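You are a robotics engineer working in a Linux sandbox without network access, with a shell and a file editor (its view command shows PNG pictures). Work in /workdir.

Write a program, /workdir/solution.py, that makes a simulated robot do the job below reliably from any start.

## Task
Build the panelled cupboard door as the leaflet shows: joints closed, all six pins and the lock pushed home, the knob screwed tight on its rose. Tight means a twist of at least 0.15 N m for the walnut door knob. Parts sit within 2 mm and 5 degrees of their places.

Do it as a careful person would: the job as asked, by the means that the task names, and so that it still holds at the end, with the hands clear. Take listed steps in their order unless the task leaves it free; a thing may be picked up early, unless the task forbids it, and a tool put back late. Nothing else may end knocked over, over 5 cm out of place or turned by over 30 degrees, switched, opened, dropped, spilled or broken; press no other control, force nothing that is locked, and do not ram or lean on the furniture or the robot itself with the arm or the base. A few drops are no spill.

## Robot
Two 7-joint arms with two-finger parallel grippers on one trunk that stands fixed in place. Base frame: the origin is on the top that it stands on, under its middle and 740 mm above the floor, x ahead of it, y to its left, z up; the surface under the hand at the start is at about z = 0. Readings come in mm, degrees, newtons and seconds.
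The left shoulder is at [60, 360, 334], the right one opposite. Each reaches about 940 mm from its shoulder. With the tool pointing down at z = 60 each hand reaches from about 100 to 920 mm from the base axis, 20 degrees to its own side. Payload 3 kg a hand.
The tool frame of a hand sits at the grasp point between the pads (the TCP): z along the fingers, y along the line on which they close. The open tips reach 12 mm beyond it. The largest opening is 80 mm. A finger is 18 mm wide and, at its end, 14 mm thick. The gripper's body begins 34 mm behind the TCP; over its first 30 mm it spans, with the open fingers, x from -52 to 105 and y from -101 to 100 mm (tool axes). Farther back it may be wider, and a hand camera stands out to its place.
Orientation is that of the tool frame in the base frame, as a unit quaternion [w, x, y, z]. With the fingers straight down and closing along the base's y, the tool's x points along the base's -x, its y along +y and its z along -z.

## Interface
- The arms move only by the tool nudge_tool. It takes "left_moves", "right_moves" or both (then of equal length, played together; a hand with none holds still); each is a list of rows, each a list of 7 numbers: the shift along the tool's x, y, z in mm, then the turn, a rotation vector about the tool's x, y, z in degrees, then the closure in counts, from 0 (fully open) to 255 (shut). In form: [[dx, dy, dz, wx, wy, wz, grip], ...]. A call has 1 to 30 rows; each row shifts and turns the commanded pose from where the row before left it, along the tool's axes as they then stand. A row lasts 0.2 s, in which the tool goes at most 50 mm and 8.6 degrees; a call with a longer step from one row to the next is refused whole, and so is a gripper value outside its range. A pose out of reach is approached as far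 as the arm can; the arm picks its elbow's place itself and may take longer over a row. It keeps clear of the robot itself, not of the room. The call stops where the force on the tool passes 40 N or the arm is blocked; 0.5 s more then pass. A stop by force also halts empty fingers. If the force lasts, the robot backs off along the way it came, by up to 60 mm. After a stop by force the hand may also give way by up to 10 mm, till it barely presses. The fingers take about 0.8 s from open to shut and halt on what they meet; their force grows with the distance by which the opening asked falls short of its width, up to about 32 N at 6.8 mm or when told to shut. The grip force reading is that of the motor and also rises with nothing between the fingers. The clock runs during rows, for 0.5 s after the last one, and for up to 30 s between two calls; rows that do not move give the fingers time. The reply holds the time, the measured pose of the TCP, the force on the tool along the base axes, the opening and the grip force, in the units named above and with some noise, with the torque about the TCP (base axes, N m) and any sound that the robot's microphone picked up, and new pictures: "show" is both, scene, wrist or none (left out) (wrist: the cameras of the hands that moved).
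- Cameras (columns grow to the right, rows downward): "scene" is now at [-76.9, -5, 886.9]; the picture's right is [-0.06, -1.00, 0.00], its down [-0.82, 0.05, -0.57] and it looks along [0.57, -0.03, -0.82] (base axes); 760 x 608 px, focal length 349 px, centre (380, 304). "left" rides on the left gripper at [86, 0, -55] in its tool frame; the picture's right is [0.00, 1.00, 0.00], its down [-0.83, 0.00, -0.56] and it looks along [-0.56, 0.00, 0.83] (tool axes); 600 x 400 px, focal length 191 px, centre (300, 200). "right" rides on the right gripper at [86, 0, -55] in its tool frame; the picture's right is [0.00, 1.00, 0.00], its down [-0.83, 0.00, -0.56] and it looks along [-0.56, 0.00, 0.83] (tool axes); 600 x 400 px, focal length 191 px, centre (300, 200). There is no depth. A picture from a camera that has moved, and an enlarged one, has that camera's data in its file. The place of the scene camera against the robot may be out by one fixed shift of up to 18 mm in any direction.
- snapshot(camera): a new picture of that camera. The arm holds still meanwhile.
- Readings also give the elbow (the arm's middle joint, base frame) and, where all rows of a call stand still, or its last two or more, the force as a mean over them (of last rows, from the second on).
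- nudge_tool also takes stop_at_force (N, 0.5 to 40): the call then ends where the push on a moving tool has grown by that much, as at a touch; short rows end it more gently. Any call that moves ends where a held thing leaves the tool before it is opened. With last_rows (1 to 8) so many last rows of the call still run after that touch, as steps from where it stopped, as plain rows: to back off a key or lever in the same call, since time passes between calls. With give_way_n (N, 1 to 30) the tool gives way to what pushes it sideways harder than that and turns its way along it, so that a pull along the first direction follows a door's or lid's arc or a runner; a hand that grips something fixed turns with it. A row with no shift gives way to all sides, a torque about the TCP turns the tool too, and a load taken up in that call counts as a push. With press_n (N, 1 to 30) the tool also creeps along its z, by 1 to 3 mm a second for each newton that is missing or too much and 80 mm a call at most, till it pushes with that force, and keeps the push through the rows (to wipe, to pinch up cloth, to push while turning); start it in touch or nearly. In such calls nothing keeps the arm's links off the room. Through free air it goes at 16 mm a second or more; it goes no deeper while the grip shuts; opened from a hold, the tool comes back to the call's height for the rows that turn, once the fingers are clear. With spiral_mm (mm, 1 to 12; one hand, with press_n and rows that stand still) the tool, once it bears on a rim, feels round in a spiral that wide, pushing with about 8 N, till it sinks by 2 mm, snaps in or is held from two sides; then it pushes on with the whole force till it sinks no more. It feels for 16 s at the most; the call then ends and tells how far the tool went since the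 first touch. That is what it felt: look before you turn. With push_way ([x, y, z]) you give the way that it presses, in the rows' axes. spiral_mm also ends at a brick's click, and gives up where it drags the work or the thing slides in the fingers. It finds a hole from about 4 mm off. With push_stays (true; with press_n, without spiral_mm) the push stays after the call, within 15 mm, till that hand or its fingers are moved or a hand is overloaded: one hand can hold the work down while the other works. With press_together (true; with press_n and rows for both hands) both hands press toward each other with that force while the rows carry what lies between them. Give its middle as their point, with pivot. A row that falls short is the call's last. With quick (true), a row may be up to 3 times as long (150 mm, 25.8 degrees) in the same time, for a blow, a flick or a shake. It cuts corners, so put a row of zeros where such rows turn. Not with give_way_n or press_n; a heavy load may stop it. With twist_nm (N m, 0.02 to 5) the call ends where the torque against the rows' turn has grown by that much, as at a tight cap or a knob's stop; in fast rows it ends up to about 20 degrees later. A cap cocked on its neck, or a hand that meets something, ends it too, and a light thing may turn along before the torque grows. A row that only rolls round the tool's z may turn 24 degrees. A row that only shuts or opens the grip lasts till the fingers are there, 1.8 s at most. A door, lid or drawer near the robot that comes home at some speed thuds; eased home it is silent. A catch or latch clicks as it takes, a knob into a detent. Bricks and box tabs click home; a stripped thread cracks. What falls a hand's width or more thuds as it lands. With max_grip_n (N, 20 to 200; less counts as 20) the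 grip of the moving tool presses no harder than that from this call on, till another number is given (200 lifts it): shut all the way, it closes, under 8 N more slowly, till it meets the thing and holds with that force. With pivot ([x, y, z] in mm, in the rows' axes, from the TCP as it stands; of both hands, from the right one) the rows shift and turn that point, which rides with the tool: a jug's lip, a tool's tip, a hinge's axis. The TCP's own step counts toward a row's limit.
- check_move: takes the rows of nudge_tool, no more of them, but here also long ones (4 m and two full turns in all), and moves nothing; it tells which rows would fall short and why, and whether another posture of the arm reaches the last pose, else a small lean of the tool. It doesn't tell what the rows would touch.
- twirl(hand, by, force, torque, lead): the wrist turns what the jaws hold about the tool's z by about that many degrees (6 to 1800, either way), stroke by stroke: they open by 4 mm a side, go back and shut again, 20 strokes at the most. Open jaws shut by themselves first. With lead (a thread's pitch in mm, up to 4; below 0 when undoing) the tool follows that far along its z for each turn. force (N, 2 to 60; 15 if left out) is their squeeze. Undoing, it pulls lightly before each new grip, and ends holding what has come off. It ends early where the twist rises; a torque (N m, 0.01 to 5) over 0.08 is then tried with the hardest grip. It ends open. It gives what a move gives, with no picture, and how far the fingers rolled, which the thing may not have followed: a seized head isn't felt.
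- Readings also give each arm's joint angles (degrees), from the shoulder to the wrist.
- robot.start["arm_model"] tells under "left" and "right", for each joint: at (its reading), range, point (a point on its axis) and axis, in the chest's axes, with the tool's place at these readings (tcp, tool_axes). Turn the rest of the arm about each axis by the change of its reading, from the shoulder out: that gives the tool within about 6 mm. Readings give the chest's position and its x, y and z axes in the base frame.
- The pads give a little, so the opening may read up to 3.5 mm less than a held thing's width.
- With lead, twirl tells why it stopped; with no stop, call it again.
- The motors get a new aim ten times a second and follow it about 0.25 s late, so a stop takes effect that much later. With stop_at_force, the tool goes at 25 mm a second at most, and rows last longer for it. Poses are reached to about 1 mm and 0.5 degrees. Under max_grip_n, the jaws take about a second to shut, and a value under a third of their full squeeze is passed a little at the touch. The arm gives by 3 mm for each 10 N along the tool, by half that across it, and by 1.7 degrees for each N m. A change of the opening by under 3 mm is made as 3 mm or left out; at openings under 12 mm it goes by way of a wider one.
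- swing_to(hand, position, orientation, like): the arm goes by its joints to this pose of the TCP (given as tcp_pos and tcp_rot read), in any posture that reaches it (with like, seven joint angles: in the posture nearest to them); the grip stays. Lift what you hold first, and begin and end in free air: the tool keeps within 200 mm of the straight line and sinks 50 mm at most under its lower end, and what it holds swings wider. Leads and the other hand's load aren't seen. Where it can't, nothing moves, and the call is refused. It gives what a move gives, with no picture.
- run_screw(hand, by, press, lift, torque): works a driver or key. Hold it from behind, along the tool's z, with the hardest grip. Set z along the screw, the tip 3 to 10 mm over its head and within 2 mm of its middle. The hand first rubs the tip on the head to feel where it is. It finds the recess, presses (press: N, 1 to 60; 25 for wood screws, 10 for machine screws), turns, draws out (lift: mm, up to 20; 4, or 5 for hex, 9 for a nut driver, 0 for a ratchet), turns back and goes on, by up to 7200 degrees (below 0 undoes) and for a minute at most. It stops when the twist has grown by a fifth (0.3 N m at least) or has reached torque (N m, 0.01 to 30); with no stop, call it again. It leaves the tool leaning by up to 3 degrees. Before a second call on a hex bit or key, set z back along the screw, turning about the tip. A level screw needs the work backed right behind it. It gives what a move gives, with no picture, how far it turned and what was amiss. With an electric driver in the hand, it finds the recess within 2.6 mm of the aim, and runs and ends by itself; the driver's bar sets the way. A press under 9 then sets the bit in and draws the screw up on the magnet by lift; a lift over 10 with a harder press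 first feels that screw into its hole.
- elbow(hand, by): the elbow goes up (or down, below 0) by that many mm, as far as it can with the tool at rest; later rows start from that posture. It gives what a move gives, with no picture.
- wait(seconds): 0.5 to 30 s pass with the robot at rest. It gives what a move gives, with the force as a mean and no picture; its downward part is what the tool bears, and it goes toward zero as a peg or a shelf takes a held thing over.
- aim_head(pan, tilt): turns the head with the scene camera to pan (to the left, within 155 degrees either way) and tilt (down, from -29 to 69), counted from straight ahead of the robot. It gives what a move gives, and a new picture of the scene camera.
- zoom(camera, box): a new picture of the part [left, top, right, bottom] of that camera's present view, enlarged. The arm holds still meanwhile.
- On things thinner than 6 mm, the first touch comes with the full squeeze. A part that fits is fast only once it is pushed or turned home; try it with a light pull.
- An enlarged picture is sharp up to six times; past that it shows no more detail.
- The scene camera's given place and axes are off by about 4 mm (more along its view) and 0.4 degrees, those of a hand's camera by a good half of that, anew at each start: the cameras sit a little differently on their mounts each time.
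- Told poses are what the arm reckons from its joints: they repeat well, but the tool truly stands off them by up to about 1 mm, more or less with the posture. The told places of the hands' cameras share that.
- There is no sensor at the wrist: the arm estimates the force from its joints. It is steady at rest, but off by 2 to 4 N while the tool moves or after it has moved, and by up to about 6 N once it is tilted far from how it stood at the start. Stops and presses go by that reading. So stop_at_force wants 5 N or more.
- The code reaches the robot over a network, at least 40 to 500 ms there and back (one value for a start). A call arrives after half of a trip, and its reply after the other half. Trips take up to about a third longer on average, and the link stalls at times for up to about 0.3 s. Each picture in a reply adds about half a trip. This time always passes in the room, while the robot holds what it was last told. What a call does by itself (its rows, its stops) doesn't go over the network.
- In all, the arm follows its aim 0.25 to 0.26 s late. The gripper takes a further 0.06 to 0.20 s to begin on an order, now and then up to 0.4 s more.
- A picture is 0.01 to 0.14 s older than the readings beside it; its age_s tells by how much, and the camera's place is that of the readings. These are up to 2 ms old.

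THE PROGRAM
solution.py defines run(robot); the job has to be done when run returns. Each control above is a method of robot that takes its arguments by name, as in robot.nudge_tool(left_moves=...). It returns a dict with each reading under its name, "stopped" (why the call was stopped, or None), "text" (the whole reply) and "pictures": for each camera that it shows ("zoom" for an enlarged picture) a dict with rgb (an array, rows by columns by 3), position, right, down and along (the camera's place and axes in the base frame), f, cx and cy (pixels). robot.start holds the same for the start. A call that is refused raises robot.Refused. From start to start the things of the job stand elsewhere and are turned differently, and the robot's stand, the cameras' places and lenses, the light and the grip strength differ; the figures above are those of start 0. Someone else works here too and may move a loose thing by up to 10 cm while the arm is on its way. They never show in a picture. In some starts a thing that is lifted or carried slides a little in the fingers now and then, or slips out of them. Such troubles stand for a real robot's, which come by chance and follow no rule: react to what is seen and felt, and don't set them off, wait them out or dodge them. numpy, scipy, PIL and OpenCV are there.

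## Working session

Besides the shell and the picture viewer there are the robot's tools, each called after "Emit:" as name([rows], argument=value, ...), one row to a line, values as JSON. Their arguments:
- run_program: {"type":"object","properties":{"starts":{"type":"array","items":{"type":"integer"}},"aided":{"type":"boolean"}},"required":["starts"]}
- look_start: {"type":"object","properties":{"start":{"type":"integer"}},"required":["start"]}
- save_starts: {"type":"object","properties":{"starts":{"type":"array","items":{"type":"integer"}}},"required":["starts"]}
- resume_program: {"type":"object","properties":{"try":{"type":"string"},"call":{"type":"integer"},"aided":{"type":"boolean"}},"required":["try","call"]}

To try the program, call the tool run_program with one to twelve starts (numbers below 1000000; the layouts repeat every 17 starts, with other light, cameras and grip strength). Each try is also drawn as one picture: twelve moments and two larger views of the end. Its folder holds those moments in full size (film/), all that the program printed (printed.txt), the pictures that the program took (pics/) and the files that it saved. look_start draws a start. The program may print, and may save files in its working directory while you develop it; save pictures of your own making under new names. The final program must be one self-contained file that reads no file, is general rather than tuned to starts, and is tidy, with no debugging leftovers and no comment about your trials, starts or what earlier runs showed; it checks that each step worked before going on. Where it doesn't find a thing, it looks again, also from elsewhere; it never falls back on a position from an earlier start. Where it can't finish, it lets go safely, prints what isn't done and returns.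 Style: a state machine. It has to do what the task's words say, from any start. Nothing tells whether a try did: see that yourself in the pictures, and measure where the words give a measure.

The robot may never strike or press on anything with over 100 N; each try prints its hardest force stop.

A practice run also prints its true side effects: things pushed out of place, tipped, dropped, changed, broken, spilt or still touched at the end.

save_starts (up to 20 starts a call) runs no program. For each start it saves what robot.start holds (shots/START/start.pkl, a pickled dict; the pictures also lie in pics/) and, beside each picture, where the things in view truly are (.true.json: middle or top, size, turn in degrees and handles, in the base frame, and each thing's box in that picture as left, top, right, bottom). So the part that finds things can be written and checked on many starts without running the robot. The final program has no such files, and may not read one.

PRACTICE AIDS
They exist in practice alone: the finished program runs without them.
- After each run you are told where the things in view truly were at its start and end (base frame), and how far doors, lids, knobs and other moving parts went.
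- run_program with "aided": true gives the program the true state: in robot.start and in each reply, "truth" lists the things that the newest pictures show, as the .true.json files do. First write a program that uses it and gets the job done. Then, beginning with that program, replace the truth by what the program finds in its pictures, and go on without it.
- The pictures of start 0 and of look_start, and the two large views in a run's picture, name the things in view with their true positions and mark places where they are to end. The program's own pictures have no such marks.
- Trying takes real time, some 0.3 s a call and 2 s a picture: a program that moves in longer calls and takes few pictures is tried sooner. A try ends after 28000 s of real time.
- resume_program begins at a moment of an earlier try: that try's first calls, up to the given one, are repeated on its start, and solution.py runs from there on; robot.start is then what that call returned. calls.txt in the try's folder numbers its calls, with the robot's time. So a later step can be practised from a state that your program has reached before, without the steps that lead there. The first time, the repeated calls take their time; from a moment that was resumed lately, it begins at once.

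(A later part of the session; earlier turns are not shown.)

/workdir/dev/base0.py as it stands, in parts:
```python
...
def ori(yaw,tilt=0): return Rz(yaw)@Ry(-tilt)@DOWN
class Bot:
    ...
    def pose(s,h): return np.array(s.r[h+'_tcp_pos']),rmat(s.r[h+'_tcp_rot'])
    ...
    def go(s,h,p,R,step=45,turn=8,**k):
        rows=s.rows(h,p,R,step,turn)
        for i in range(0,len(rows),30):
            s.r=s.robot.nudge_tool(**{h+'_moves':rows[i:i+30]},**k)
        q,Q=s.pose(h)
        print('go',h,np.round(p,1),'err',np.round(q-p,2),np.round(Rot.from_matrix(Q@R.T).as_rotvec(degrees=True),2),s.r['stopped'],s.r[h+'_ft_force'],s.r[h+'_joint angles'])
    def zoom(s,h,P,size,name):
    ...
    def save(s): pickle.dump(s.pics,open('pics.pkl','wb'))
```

View /workdir/tmp/a.png

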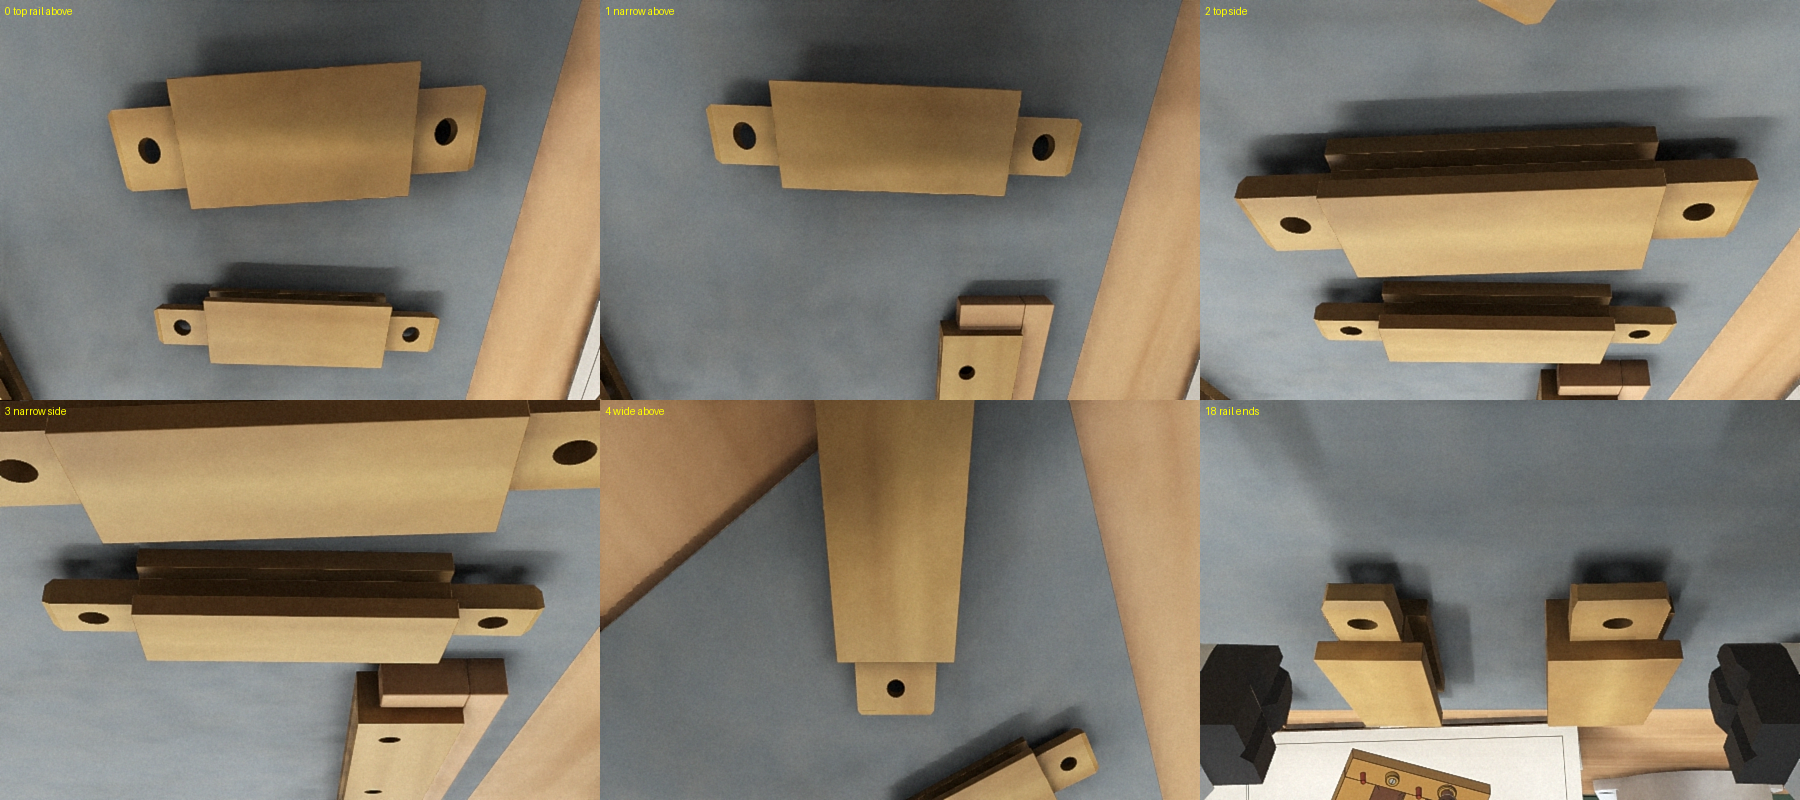

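View /workdir/tmp/b.png

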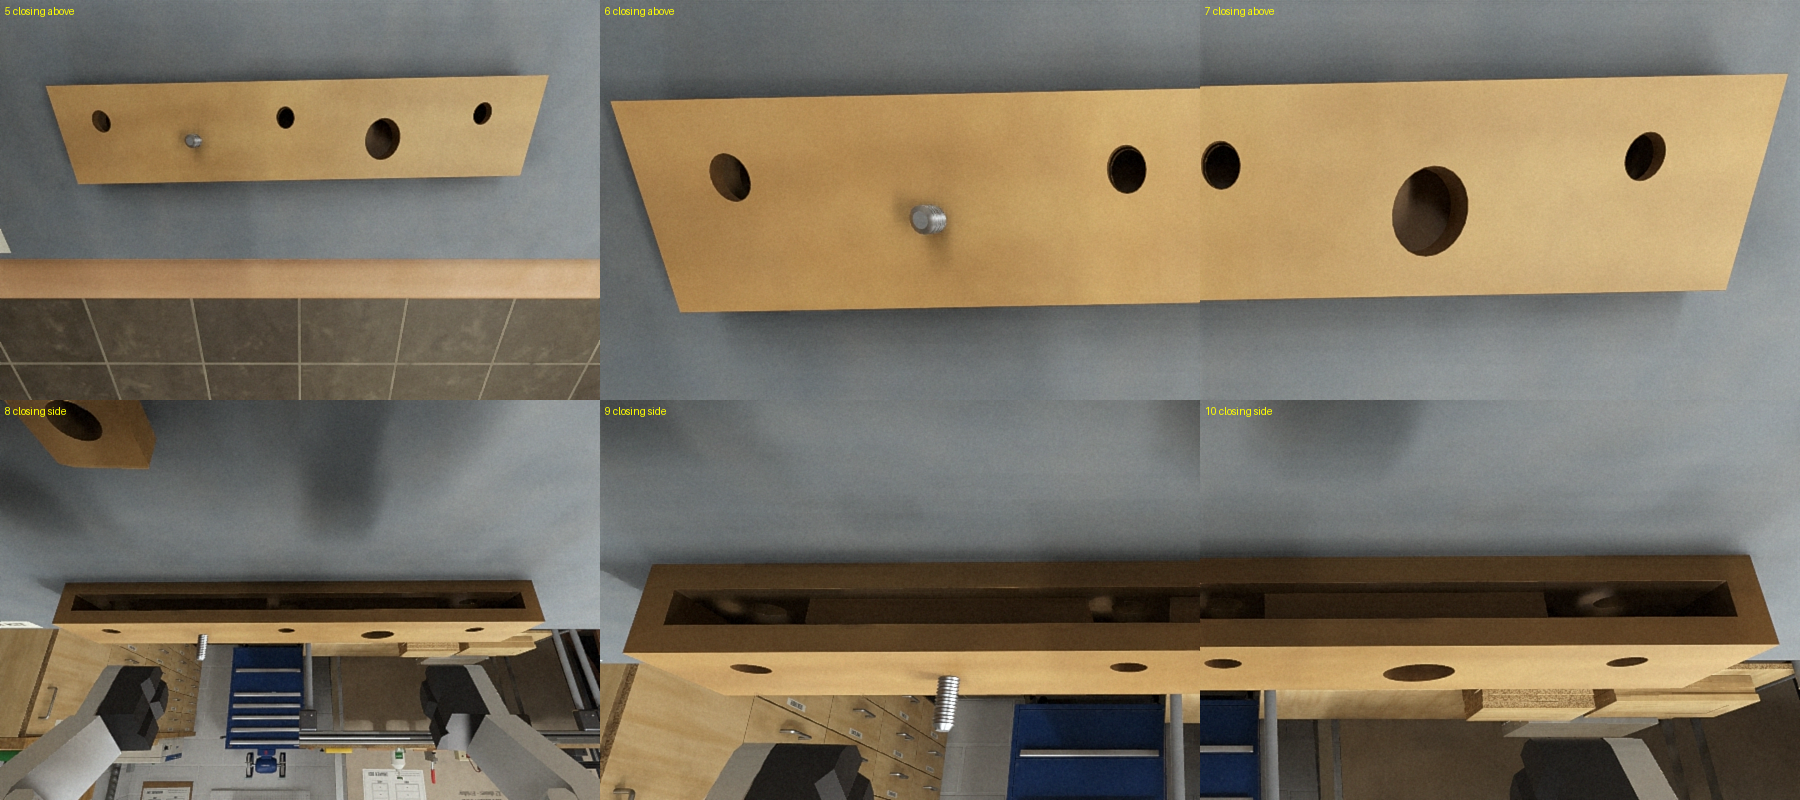

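View /workdir/tmp/c.png

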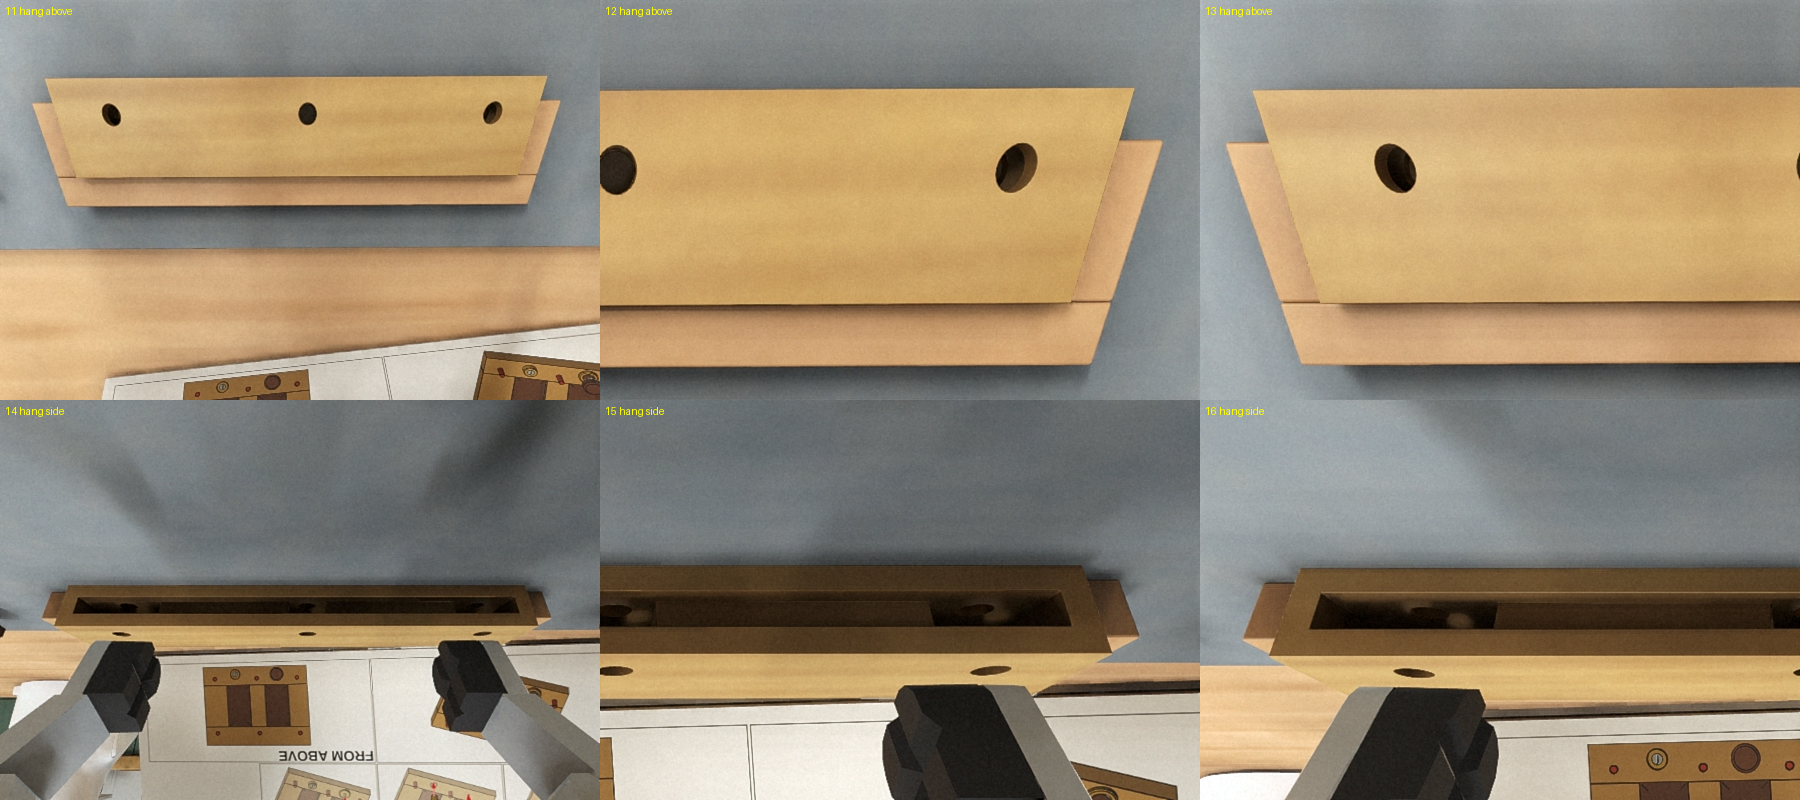

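View /workdir/tmp/d.png

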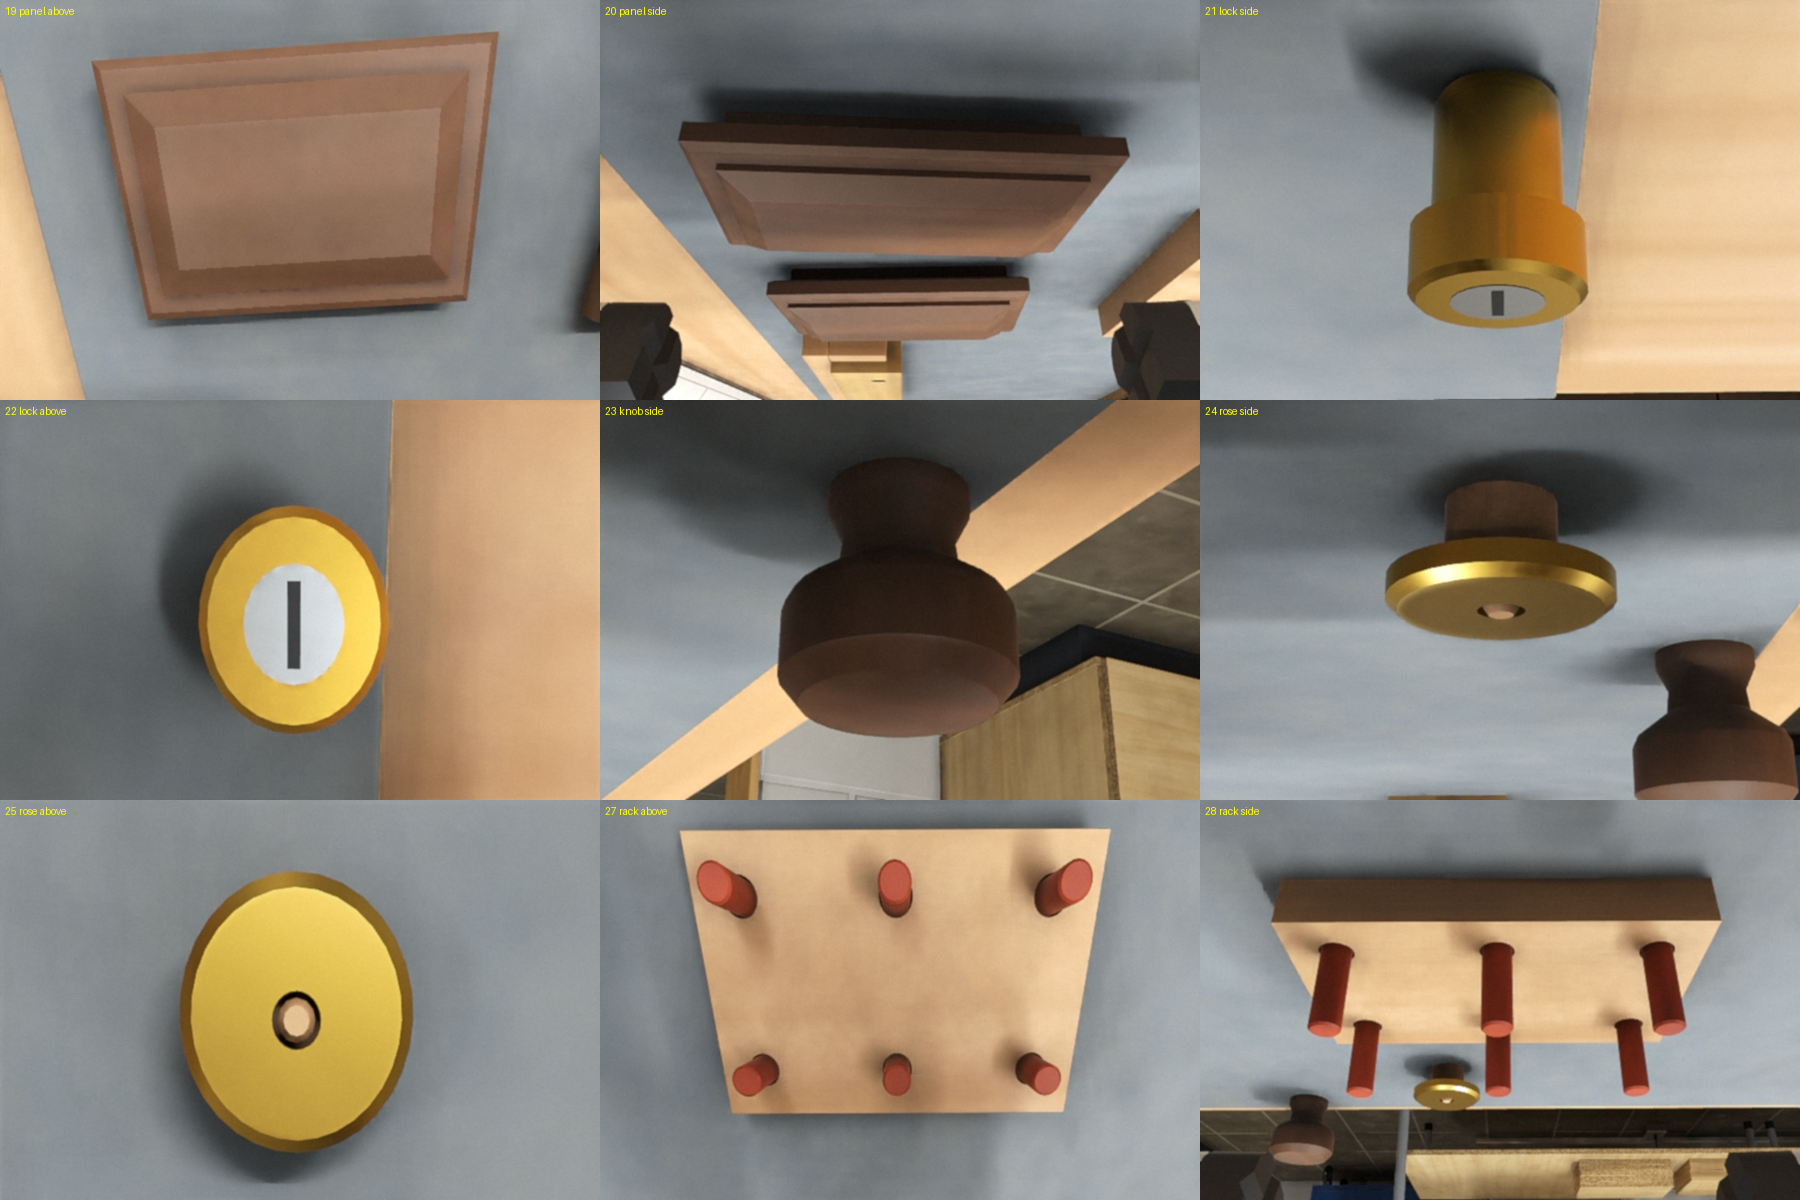

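```bash
cd /workdir; cat > dev/rect.py <<'EOF'
import numpy as np, cv2, pickle
def proj(pic,P):
    d=(np.asarray(P,float)-np.array(pic['position']))
    z=d@np.array(pic['along'])
    return np.stack([pic['cx']+pic['f']*(d@np.array(pic['right']))/z, pic['cy']+pic['f']*(d@np.array(pic['down']))/z],-1)
def rect(pic,O,ex,ey,w,h,s,grid=10):
    a=(np.arange(int(w*s))+.5)/s-w/2; b=(np.arange(int(h*s))+.5)/s-h/2
    A,B=np.meshgrid(a,b)
    P=np.array(O,float)+A[...,None]*np.array(ex,float)+B[...,None]*np.array(ey,float)
    uv=(proj(pic,P)-.5).astype(np.float32)
    im=cv2.remap(pic['rgb'],uv[...,0],uv[...,1],cv2.INTER_CUBIC)
    if grid:
        for x in range(-int(w/2)//grid*grid,int(w/2)+1,grid):
            u=int((x+w/2)*s); cv2.line(im,(u,0),(u,10),(255,255,0),1); cv2.putText(im,str(x),(u-10,24),0,.35,(255,255,0))
        for y in range(-int(h/2)//grid*grid,int(h/2)+1,grid):
            v=int((y+h/2)*s); cv2.line(im,(0,v),(10,v),(255,255,0),1); cv2.putText(im,str(y),(12,v+4),0,.35,(255,255,0))
    return im
EOF
python3 - <<'EOF'
import sys; sys.path.insert(0,'dev')
from rect import *
from PIL import Image
P=pickle.load(open('runs/005_start13/pics.pkl','rb'))
print({k:v for k,v in P[0]['pic'].items() if k!='rgb'},P[0]['pose'])
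for i in (0,5,11,19,27):
    p,R=P[i]['pose']; pic=P[i]['pic']
    print(R.T@(pic['position']-p), R.T@pic['along'], R.T@pic['right'])
def ax(a): a=np.radians(a); return [np.cos(a),np.sin(a),0]
ims=[rect(P[0]['pic'],[480,-217,29],ax(3),ax(-87),160,60,5),rect(P[0]['pic'],[480,-217,23],ax(3),ax(-87),160,60,5),
rect(P[1]['pic'],[480,-140,29],ax(-2),ax(-92),160,60,5),rect(P[1]['pic'],[480,-140,23],ax(-2),ax(-92),160,60,5),
rect(P[4]['pic'],[453,-347,29],ax(60),ax(-30),160,60,5),rect(P[4]['pic'],[453,-347,23],ax(60),ax(-30),160,60,5)]
W=np.vstack([np.hstack(ims[i:i+2]) for i in (0,2,4)])
W2=np.vstack([rect(P[5]['pic'],[656,-104,29],ax(91),ax(1),240,55,1600/240),rect(P[11]['pic'],[439,45,29],ax(90),ax(0),240,55,1600/240)])
Image.fromarray(np.vstack([W,W2[:,:1600]])).save('tmp/a.png')
EOF
```

```text
{'position': array([ 480.1, -217.5,  198.8]), 'right': array([-1.0e+00, -7.0e-04,  1.5e-03]), 'down': array([3.000e-04, 8.256e-01, 5.644e-01]), 'along': array([-0.0017,  0.5644, -0.8255]), 'f': 382.4, 'cx': 301.0, 'cy': 401.3, 'age_s': 0.118} (array([ 480.2, -131.3,  144. ]), array([[-1.00030109e-06, -9.99999000e-01, -1.41442574e-03],
       [-9.99999000e-01, -1.00030109e-06,  1.41442574e-03],
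       [-1.41442574e-03,  1.41442574e-03, -9.99997999e-01]]))
[ 86.12240334   0.17759666 -54.92167242] [-5.63231825e-01  5.31825279e-04  8.26299055e-01] [ 6.98877962e-04  1.00000112e+00 -8.65613550e-05]
[ 85.91096407  -0.83751559 -54.52655152] [-0.5633562   0.00162842  0.82617222] [-1.97801007e-04  9.99999404e-01 -2.09839720e-03]
[ 85.40215118   0.4755914  -54.29784882] [-0.56260171 -0.00095639  0.82669829] [0.00100001 1.0000044  0.00190001]
[ 85.2         -0.29673964 -53.60253675] [-0.5609      0.00091593  0.82791843] [-2.00000000e-04  1.00002360e+00 -1.34222461e-03]
[ 85.5998288   -0.17119983 -54.1       ] [-0.56199788  0.001624    0.8271    ] [ 1.999998e-09  1.000002e+00 -1.900000e-03]
```

View /workdir/tmp/a.png

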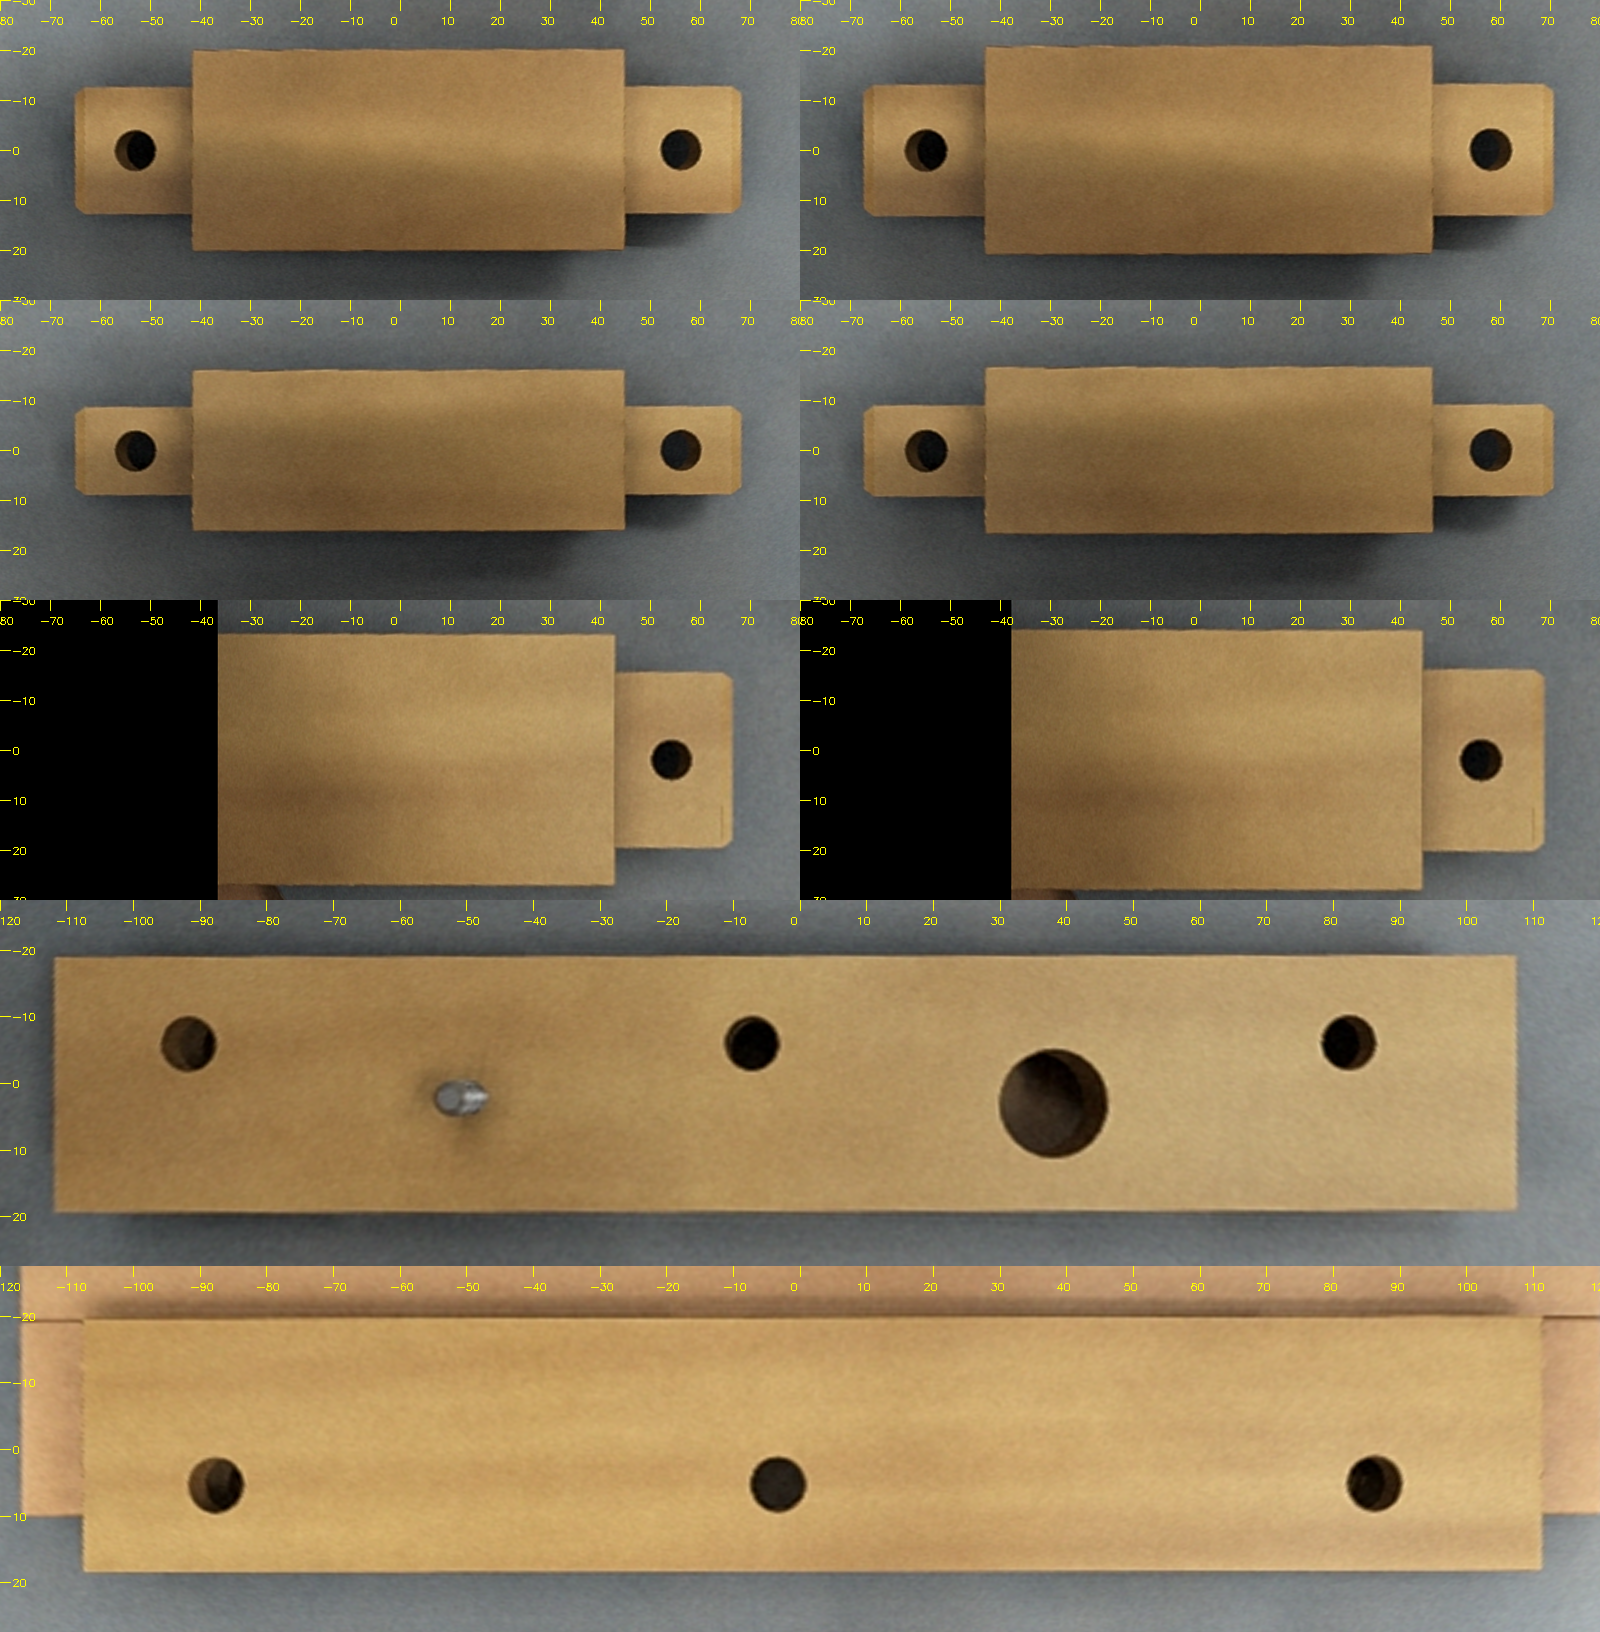

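```bash
cd /workdir; cat dev/base0.py > solution.py; cat >> solution.py <<'EOF'
import time
def P(b,h,tag):
    r=b.r
    print(tag,'t',r['clock'],r[h+'_tcp_pos'],np.round(Rot.from_matrix(b.pose(h)[1]@ori(0).T).as_rotvec(degrees=True),2),'F',r[h+'_ft_force'],'T',r[h+'_ft_torque'],'w',r[h+'_gripper_width'],r[h+'_gripper_force'],r['stopped'])
def N(b,h,rows,tag,**k):
    b.r=b.robot.nudge_tool(**{h+'_moves':rows},**k); P(b,h,tag)
def W(b,h,s=0.5):
    b.r=b.robot.wait(seconds=s); P(b,h,'   wait')
def run(robot):
    b=Bot(robot); h='right'
    t0=time.time()
    b.go(h,[560,40,100],ori(0)); P(b,h,'go')
    for i in range(4): W(b,h)
    r=robot.zoom(camera=h,box=[200,150,400,350]); print(r.keys(), r['pictures']['zoom']['rgb'].shape)
    r=robot.snapshot(camera=h); print(r.keys(), r['text'])
    for d in ([1,0,0],[1,0,0],[-1,0,0],[0,.5,0],[0,.5,0],[0,-.3,0],[0,0,.5],[0,0,-.5],[0,0,0],[10,0,0],[0,0,20],[0,-30,0]):
        N(b,h,[d+[0,0,0,0]],str(d)); W(b,h); W(b,h)
    print('real',time.time()-t0)
    for g in (0,64,128,192,220,255):
        N(b,h,[[0,0,0,0,0,0,g]],'grip %d'%g)
        r=robot.zoom(camera=h,box=[150,200,450,400]); b.pics.append(dict(name='grip %s'%b.r[h+'_gripper_width'],pic=r['pictures']['zoom'],w=b.r[h+'_gripper_width']))
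    b.grip[h]=255
    b.go(h,[560,40,35],ori(0)); W(b,h)
    N(b,h,[[0,0,1,0,0,0,255]]*25,'touch',stop_at_force=6); print(b.r['text']); W(b,h); W(b,h)
    for i in range(4):
        N(b,h,[[0,0,1,0,0,0,255]],'push'); W(b,h)
    for i in range(8):
        N(b,h,[[0,0,-1,0,0,0,255]],'back'); W(b,h)
    N(b,h,[[0,0,0,0,0,0,255]]*6,'press',press_n=8); print(b.r['text']); W(b,h); W(b,h)
    N(b,h,[[0,0,-10,0,0,0,255]],'back'); W(b,h)
    b.grip[h]=0
    b.go(h,[560,40,35],ori(0)); W(b,h,1)
    N(b,h,[[0,0,1,0,0,0,0]]*25,'touch open',stop_at_force=6);  W(b,h); W(b,h)
    b.go(h,[600,-40,150],ori(0))
    # the left camera looks at the right fingers
    b.go('left',[560,230,150],ori(-90,35))
    b.go('left',[560,170,100],ori(-90,35))
    for yaw in (0,45,90):
        b.go(h,[600,-40,150],ori(yaw))
        for g in (0,200):
            N(b,h,[[0,0,0,0,0,0,g]],'grip %d'%g); b.grip[h]=g; W(b,h)
            b.zoom('left',[600,-40,170],200,'fingers %d %d'%(yaw,g)); b.pics[-1]['other']=b.pose(h)
    print(robot.check_move(right_moves=[[0,0,0,0,0,300,0]]))
    print(robot.check_move(right_moves=[[-600,0,0,0,0,0,0]]))
    print(robot.check_move(right_moves=[[10,0,0,0,0,0,0]]))
    print('real',time.time()-t0)
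    b.save()
EOF
```

```text
(no output)
```

Emit:
run_program(starts=[13], aided=true)

```text
start 13: the program ran to its end; ended at 164 s after 121 calls; force stops 0; side effects: none; picture: runs/006_start13/film.png
truly, at the start (base frame, mm): top door rail middle [480.0, -217.0, 19.0], turned -87.0 degrees; narrow door rail middle [480.0, -140.0, 19.0], turned 88.0 degrees; wide door rail middle [453.0, -347.0, 19.0], turned -30.0 degrees; raised walnut panel middle [458.0, 245.0, 19.0], turned 93.0 degrees; raised walnut panel middle [458.0, 350.0, 19.0], turned 86.0 degrees; closing stile middle [656.0, -104.0, 25.0], turned 91.0 degrees; red joint pin middle [562.0, 225.0, 29.0], turned 90.0 degrees; red joint pin middle [562.0, 267.0, 29.0], turned 90.0 degrees; red joint pin middle [562.0, 309.0, 29.0], turned 90.0 degrees; red joint pin middle [604.0, 225.0, 29.0], turned 90.0 degrees; red joint pin middle [604.0, 267.0, 29.0], turned 90.0 degrees; red joint pin middle [604.0, 309.0, 29.0], turned 90.0 degrees; brass lock barrel middle [580.0, 463.0, 23.0], turned -90.0 degrees; brass knob rose middle [672.0, 245.0, 21.0], turned 90.0 degrees; walnut door knob middle [709.0, 175.0, 24.0], turned -55.0 degrees; cupboard door kit board middle [550.0, 45.0, 12.0], turned 90.0 degrees
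truly, at the end (base frame, mm): top door rail middle [480.0, -217.0, 19.0], turned -87.0 degrees; narrow door rail middle [480.0, -140.0, 19.0], turned 88.0 degrees; wide door rail middle [453.0, -347.0, 19.0], turned -30.0 degrees; raised walnut panel middle [458.0, 245.0, 19.0], turned 93.0 degrees; raised walnut panel middle [458.0, 350.0, 19.0], turned 86.0 degrees; closing stile middle [656.0, -104.0, 25.0], turned 91.0 degrees; red joint pin middle [562.0, 225.0, 29.0], turned 90.0 degrees; red joint pin middle [562.0, 267.0, 29.0], turned 90.0 degrees; red joint pin middle [562.0, 309.0, 29.0], turned 90.0 degrees; red joint pin middle [604.0, 225.0, 29.0], turned 90.0 degrees; red joint pin middle [604.0, 267.0, 29.0], turned 90.0 degrees; red joint pin middle [604.0, 309.0, 29.0], turned 90.0 degrees; brass lock barrel middle [580.0, 463.0, 23.0], turned -90.0 degrees; brass knob rose middle [672.0, 245.0, 21.0], turned 90.0 degrees; walnut door knob middle [709.0, 175.0, 24.0], turned -55.0 degrees; cupboard door kit board middle [550.0, 45.0, 12.0], turned 90.0 degrees
[550.0, 45.0, 12.0], 'size': [860.0, 340.0, 24.0], 'yaw': 90.0, 'tilt': 0, 'foot_top_z': [0.0, 24.0]}], 'pictures': {}}
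{'stopped': None, 'text': 'every row is in reach', 'every row is in reach': '', 'truth': [{'name': 'top door rail', 'centre': [480.0, -217.0, 19.0], 'size': [40.0, 138.0, 20.0], 'yaw': -87.0, 'tilt': 0, 'foot_top_z': [9.0, 29.0]}, {'name': 'narrow door rail', 'centre': [480.0, -140.0, 19.0], 'size': [32.0, 138.0, 20.0], 'yaw': 88.0, 'tilt': 0, 'foot_top_z': [9.0, 29.0]}, {'name': 'wide door rail', 'centre': [453.0, -347.0, 19.0], 'size': [50.0, 138.0, 20.0], 'yaw': -30.0, 'tilt': 0, 'foot_top_z': [9.0, 29.0]}, {'name': 'raised walnut panel', 'centre': [458.0, 245.0, 19.0], 'size': [59.0, 97.0, 20.0], 'yaw': 93.0, 'tilt': 0, 'foot_top_z': [9.0, 29.0]}, {'name': 'raised walnut panel', 'centre': [458.0, 350.0, 19.0], 'size': [59.0, 97.0, 20.0], 'yaw': 86.0, 'tilt': 0, 'foot_top_z': [9.0, 29.0]}, {'name': 'closing stile', 'centre': [656.0, -104.0, 25.0], 'size': [218.0, 38.0, 32.0], 'yaw': 91.0, 'tilt': 0, 'foot_top_z': [9.0, 41.0]}, {'name': 'red joint pin', 'centre': [562.0, 225.0, 29.0], 'size': [8.0, 8.0, 34.0], 'yaw': 90.0, 'tilt': 0, 'foot_top_z': [12.0, 46.0]}, {'name': 'red joint pin', 'centre': [562.0, 267.0, 29.0], 'size': [8.0, 8.0, 34.0], 'yaw': 90.0, 'tilt': 0, 'foot_top_z': [12.0, 46.0]}, {'name': 'red joint pin', 'centre': [562.0, 309.0, 29.0], 'size': [8.0, 8.0, 34.0], 'yaw': 90.0, 'tilt': 0, 'foot_top_z': [12.0, 46.0]}, {'name': 'red joint pin', 'centre': [604.0, 225.0, 29.0], 'size': [8.0, 8.0, 34.0], 'yaw': 90.0, 'tilt': 0, 'foot_top_z': [12.0, 46.0]}, {'name': 'red joint pin', 'centre': [604.0, 267.0, 29.0], 'size': [8.0, 8.0, 34.0], 'yaw': 90.0, 'tilt': 0, 'foot_top_z': [12.0, 46.0]}, {'name': 'red joint pin', 'centre': [604.0, 309.0, 29.0], 'size': [8.0, 8.0, 34.0], 'yaw': 90.0, 'tilt': 0, 'foot_top_z': [12.0, 46.0]}, {'name': 'brass lock barrel', 'centre':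 [580.0, 463.0, 23.0], 'size': [21.0, 21.0, 27.0], 'yaw': -90.0, 'tilt': 0, 'foot_top_z': [9.0, 36.0]}, {'name': 'brass knob rose', 'centre': [672.0, 245.0, 21.0], 'size': [28.0, 28.0, 4.0], 'yaw': 90.0, 'tilt': 0, 'foot_top_z': [19.0, 23.0]}, {'name': 'walnut door knob', 'centre': [709.0, 175.0, 24.0], 'size': [28.0, 28.0, 30.0], 'yaw': -55.0, 'tilt': 0, 'foot_top_z': [9.0, 39.0]}, {'name': 'cupboard door kit board', 'centre': [550.0, 45.0, 12.0], 'size': [860.0, 340.0, 24.0], 'yaw': 90.0, 'tilt': 0, 'foot_top_z': [0.0, 24.0]}], 'pictures': {}}
real 101.8907310962677
```

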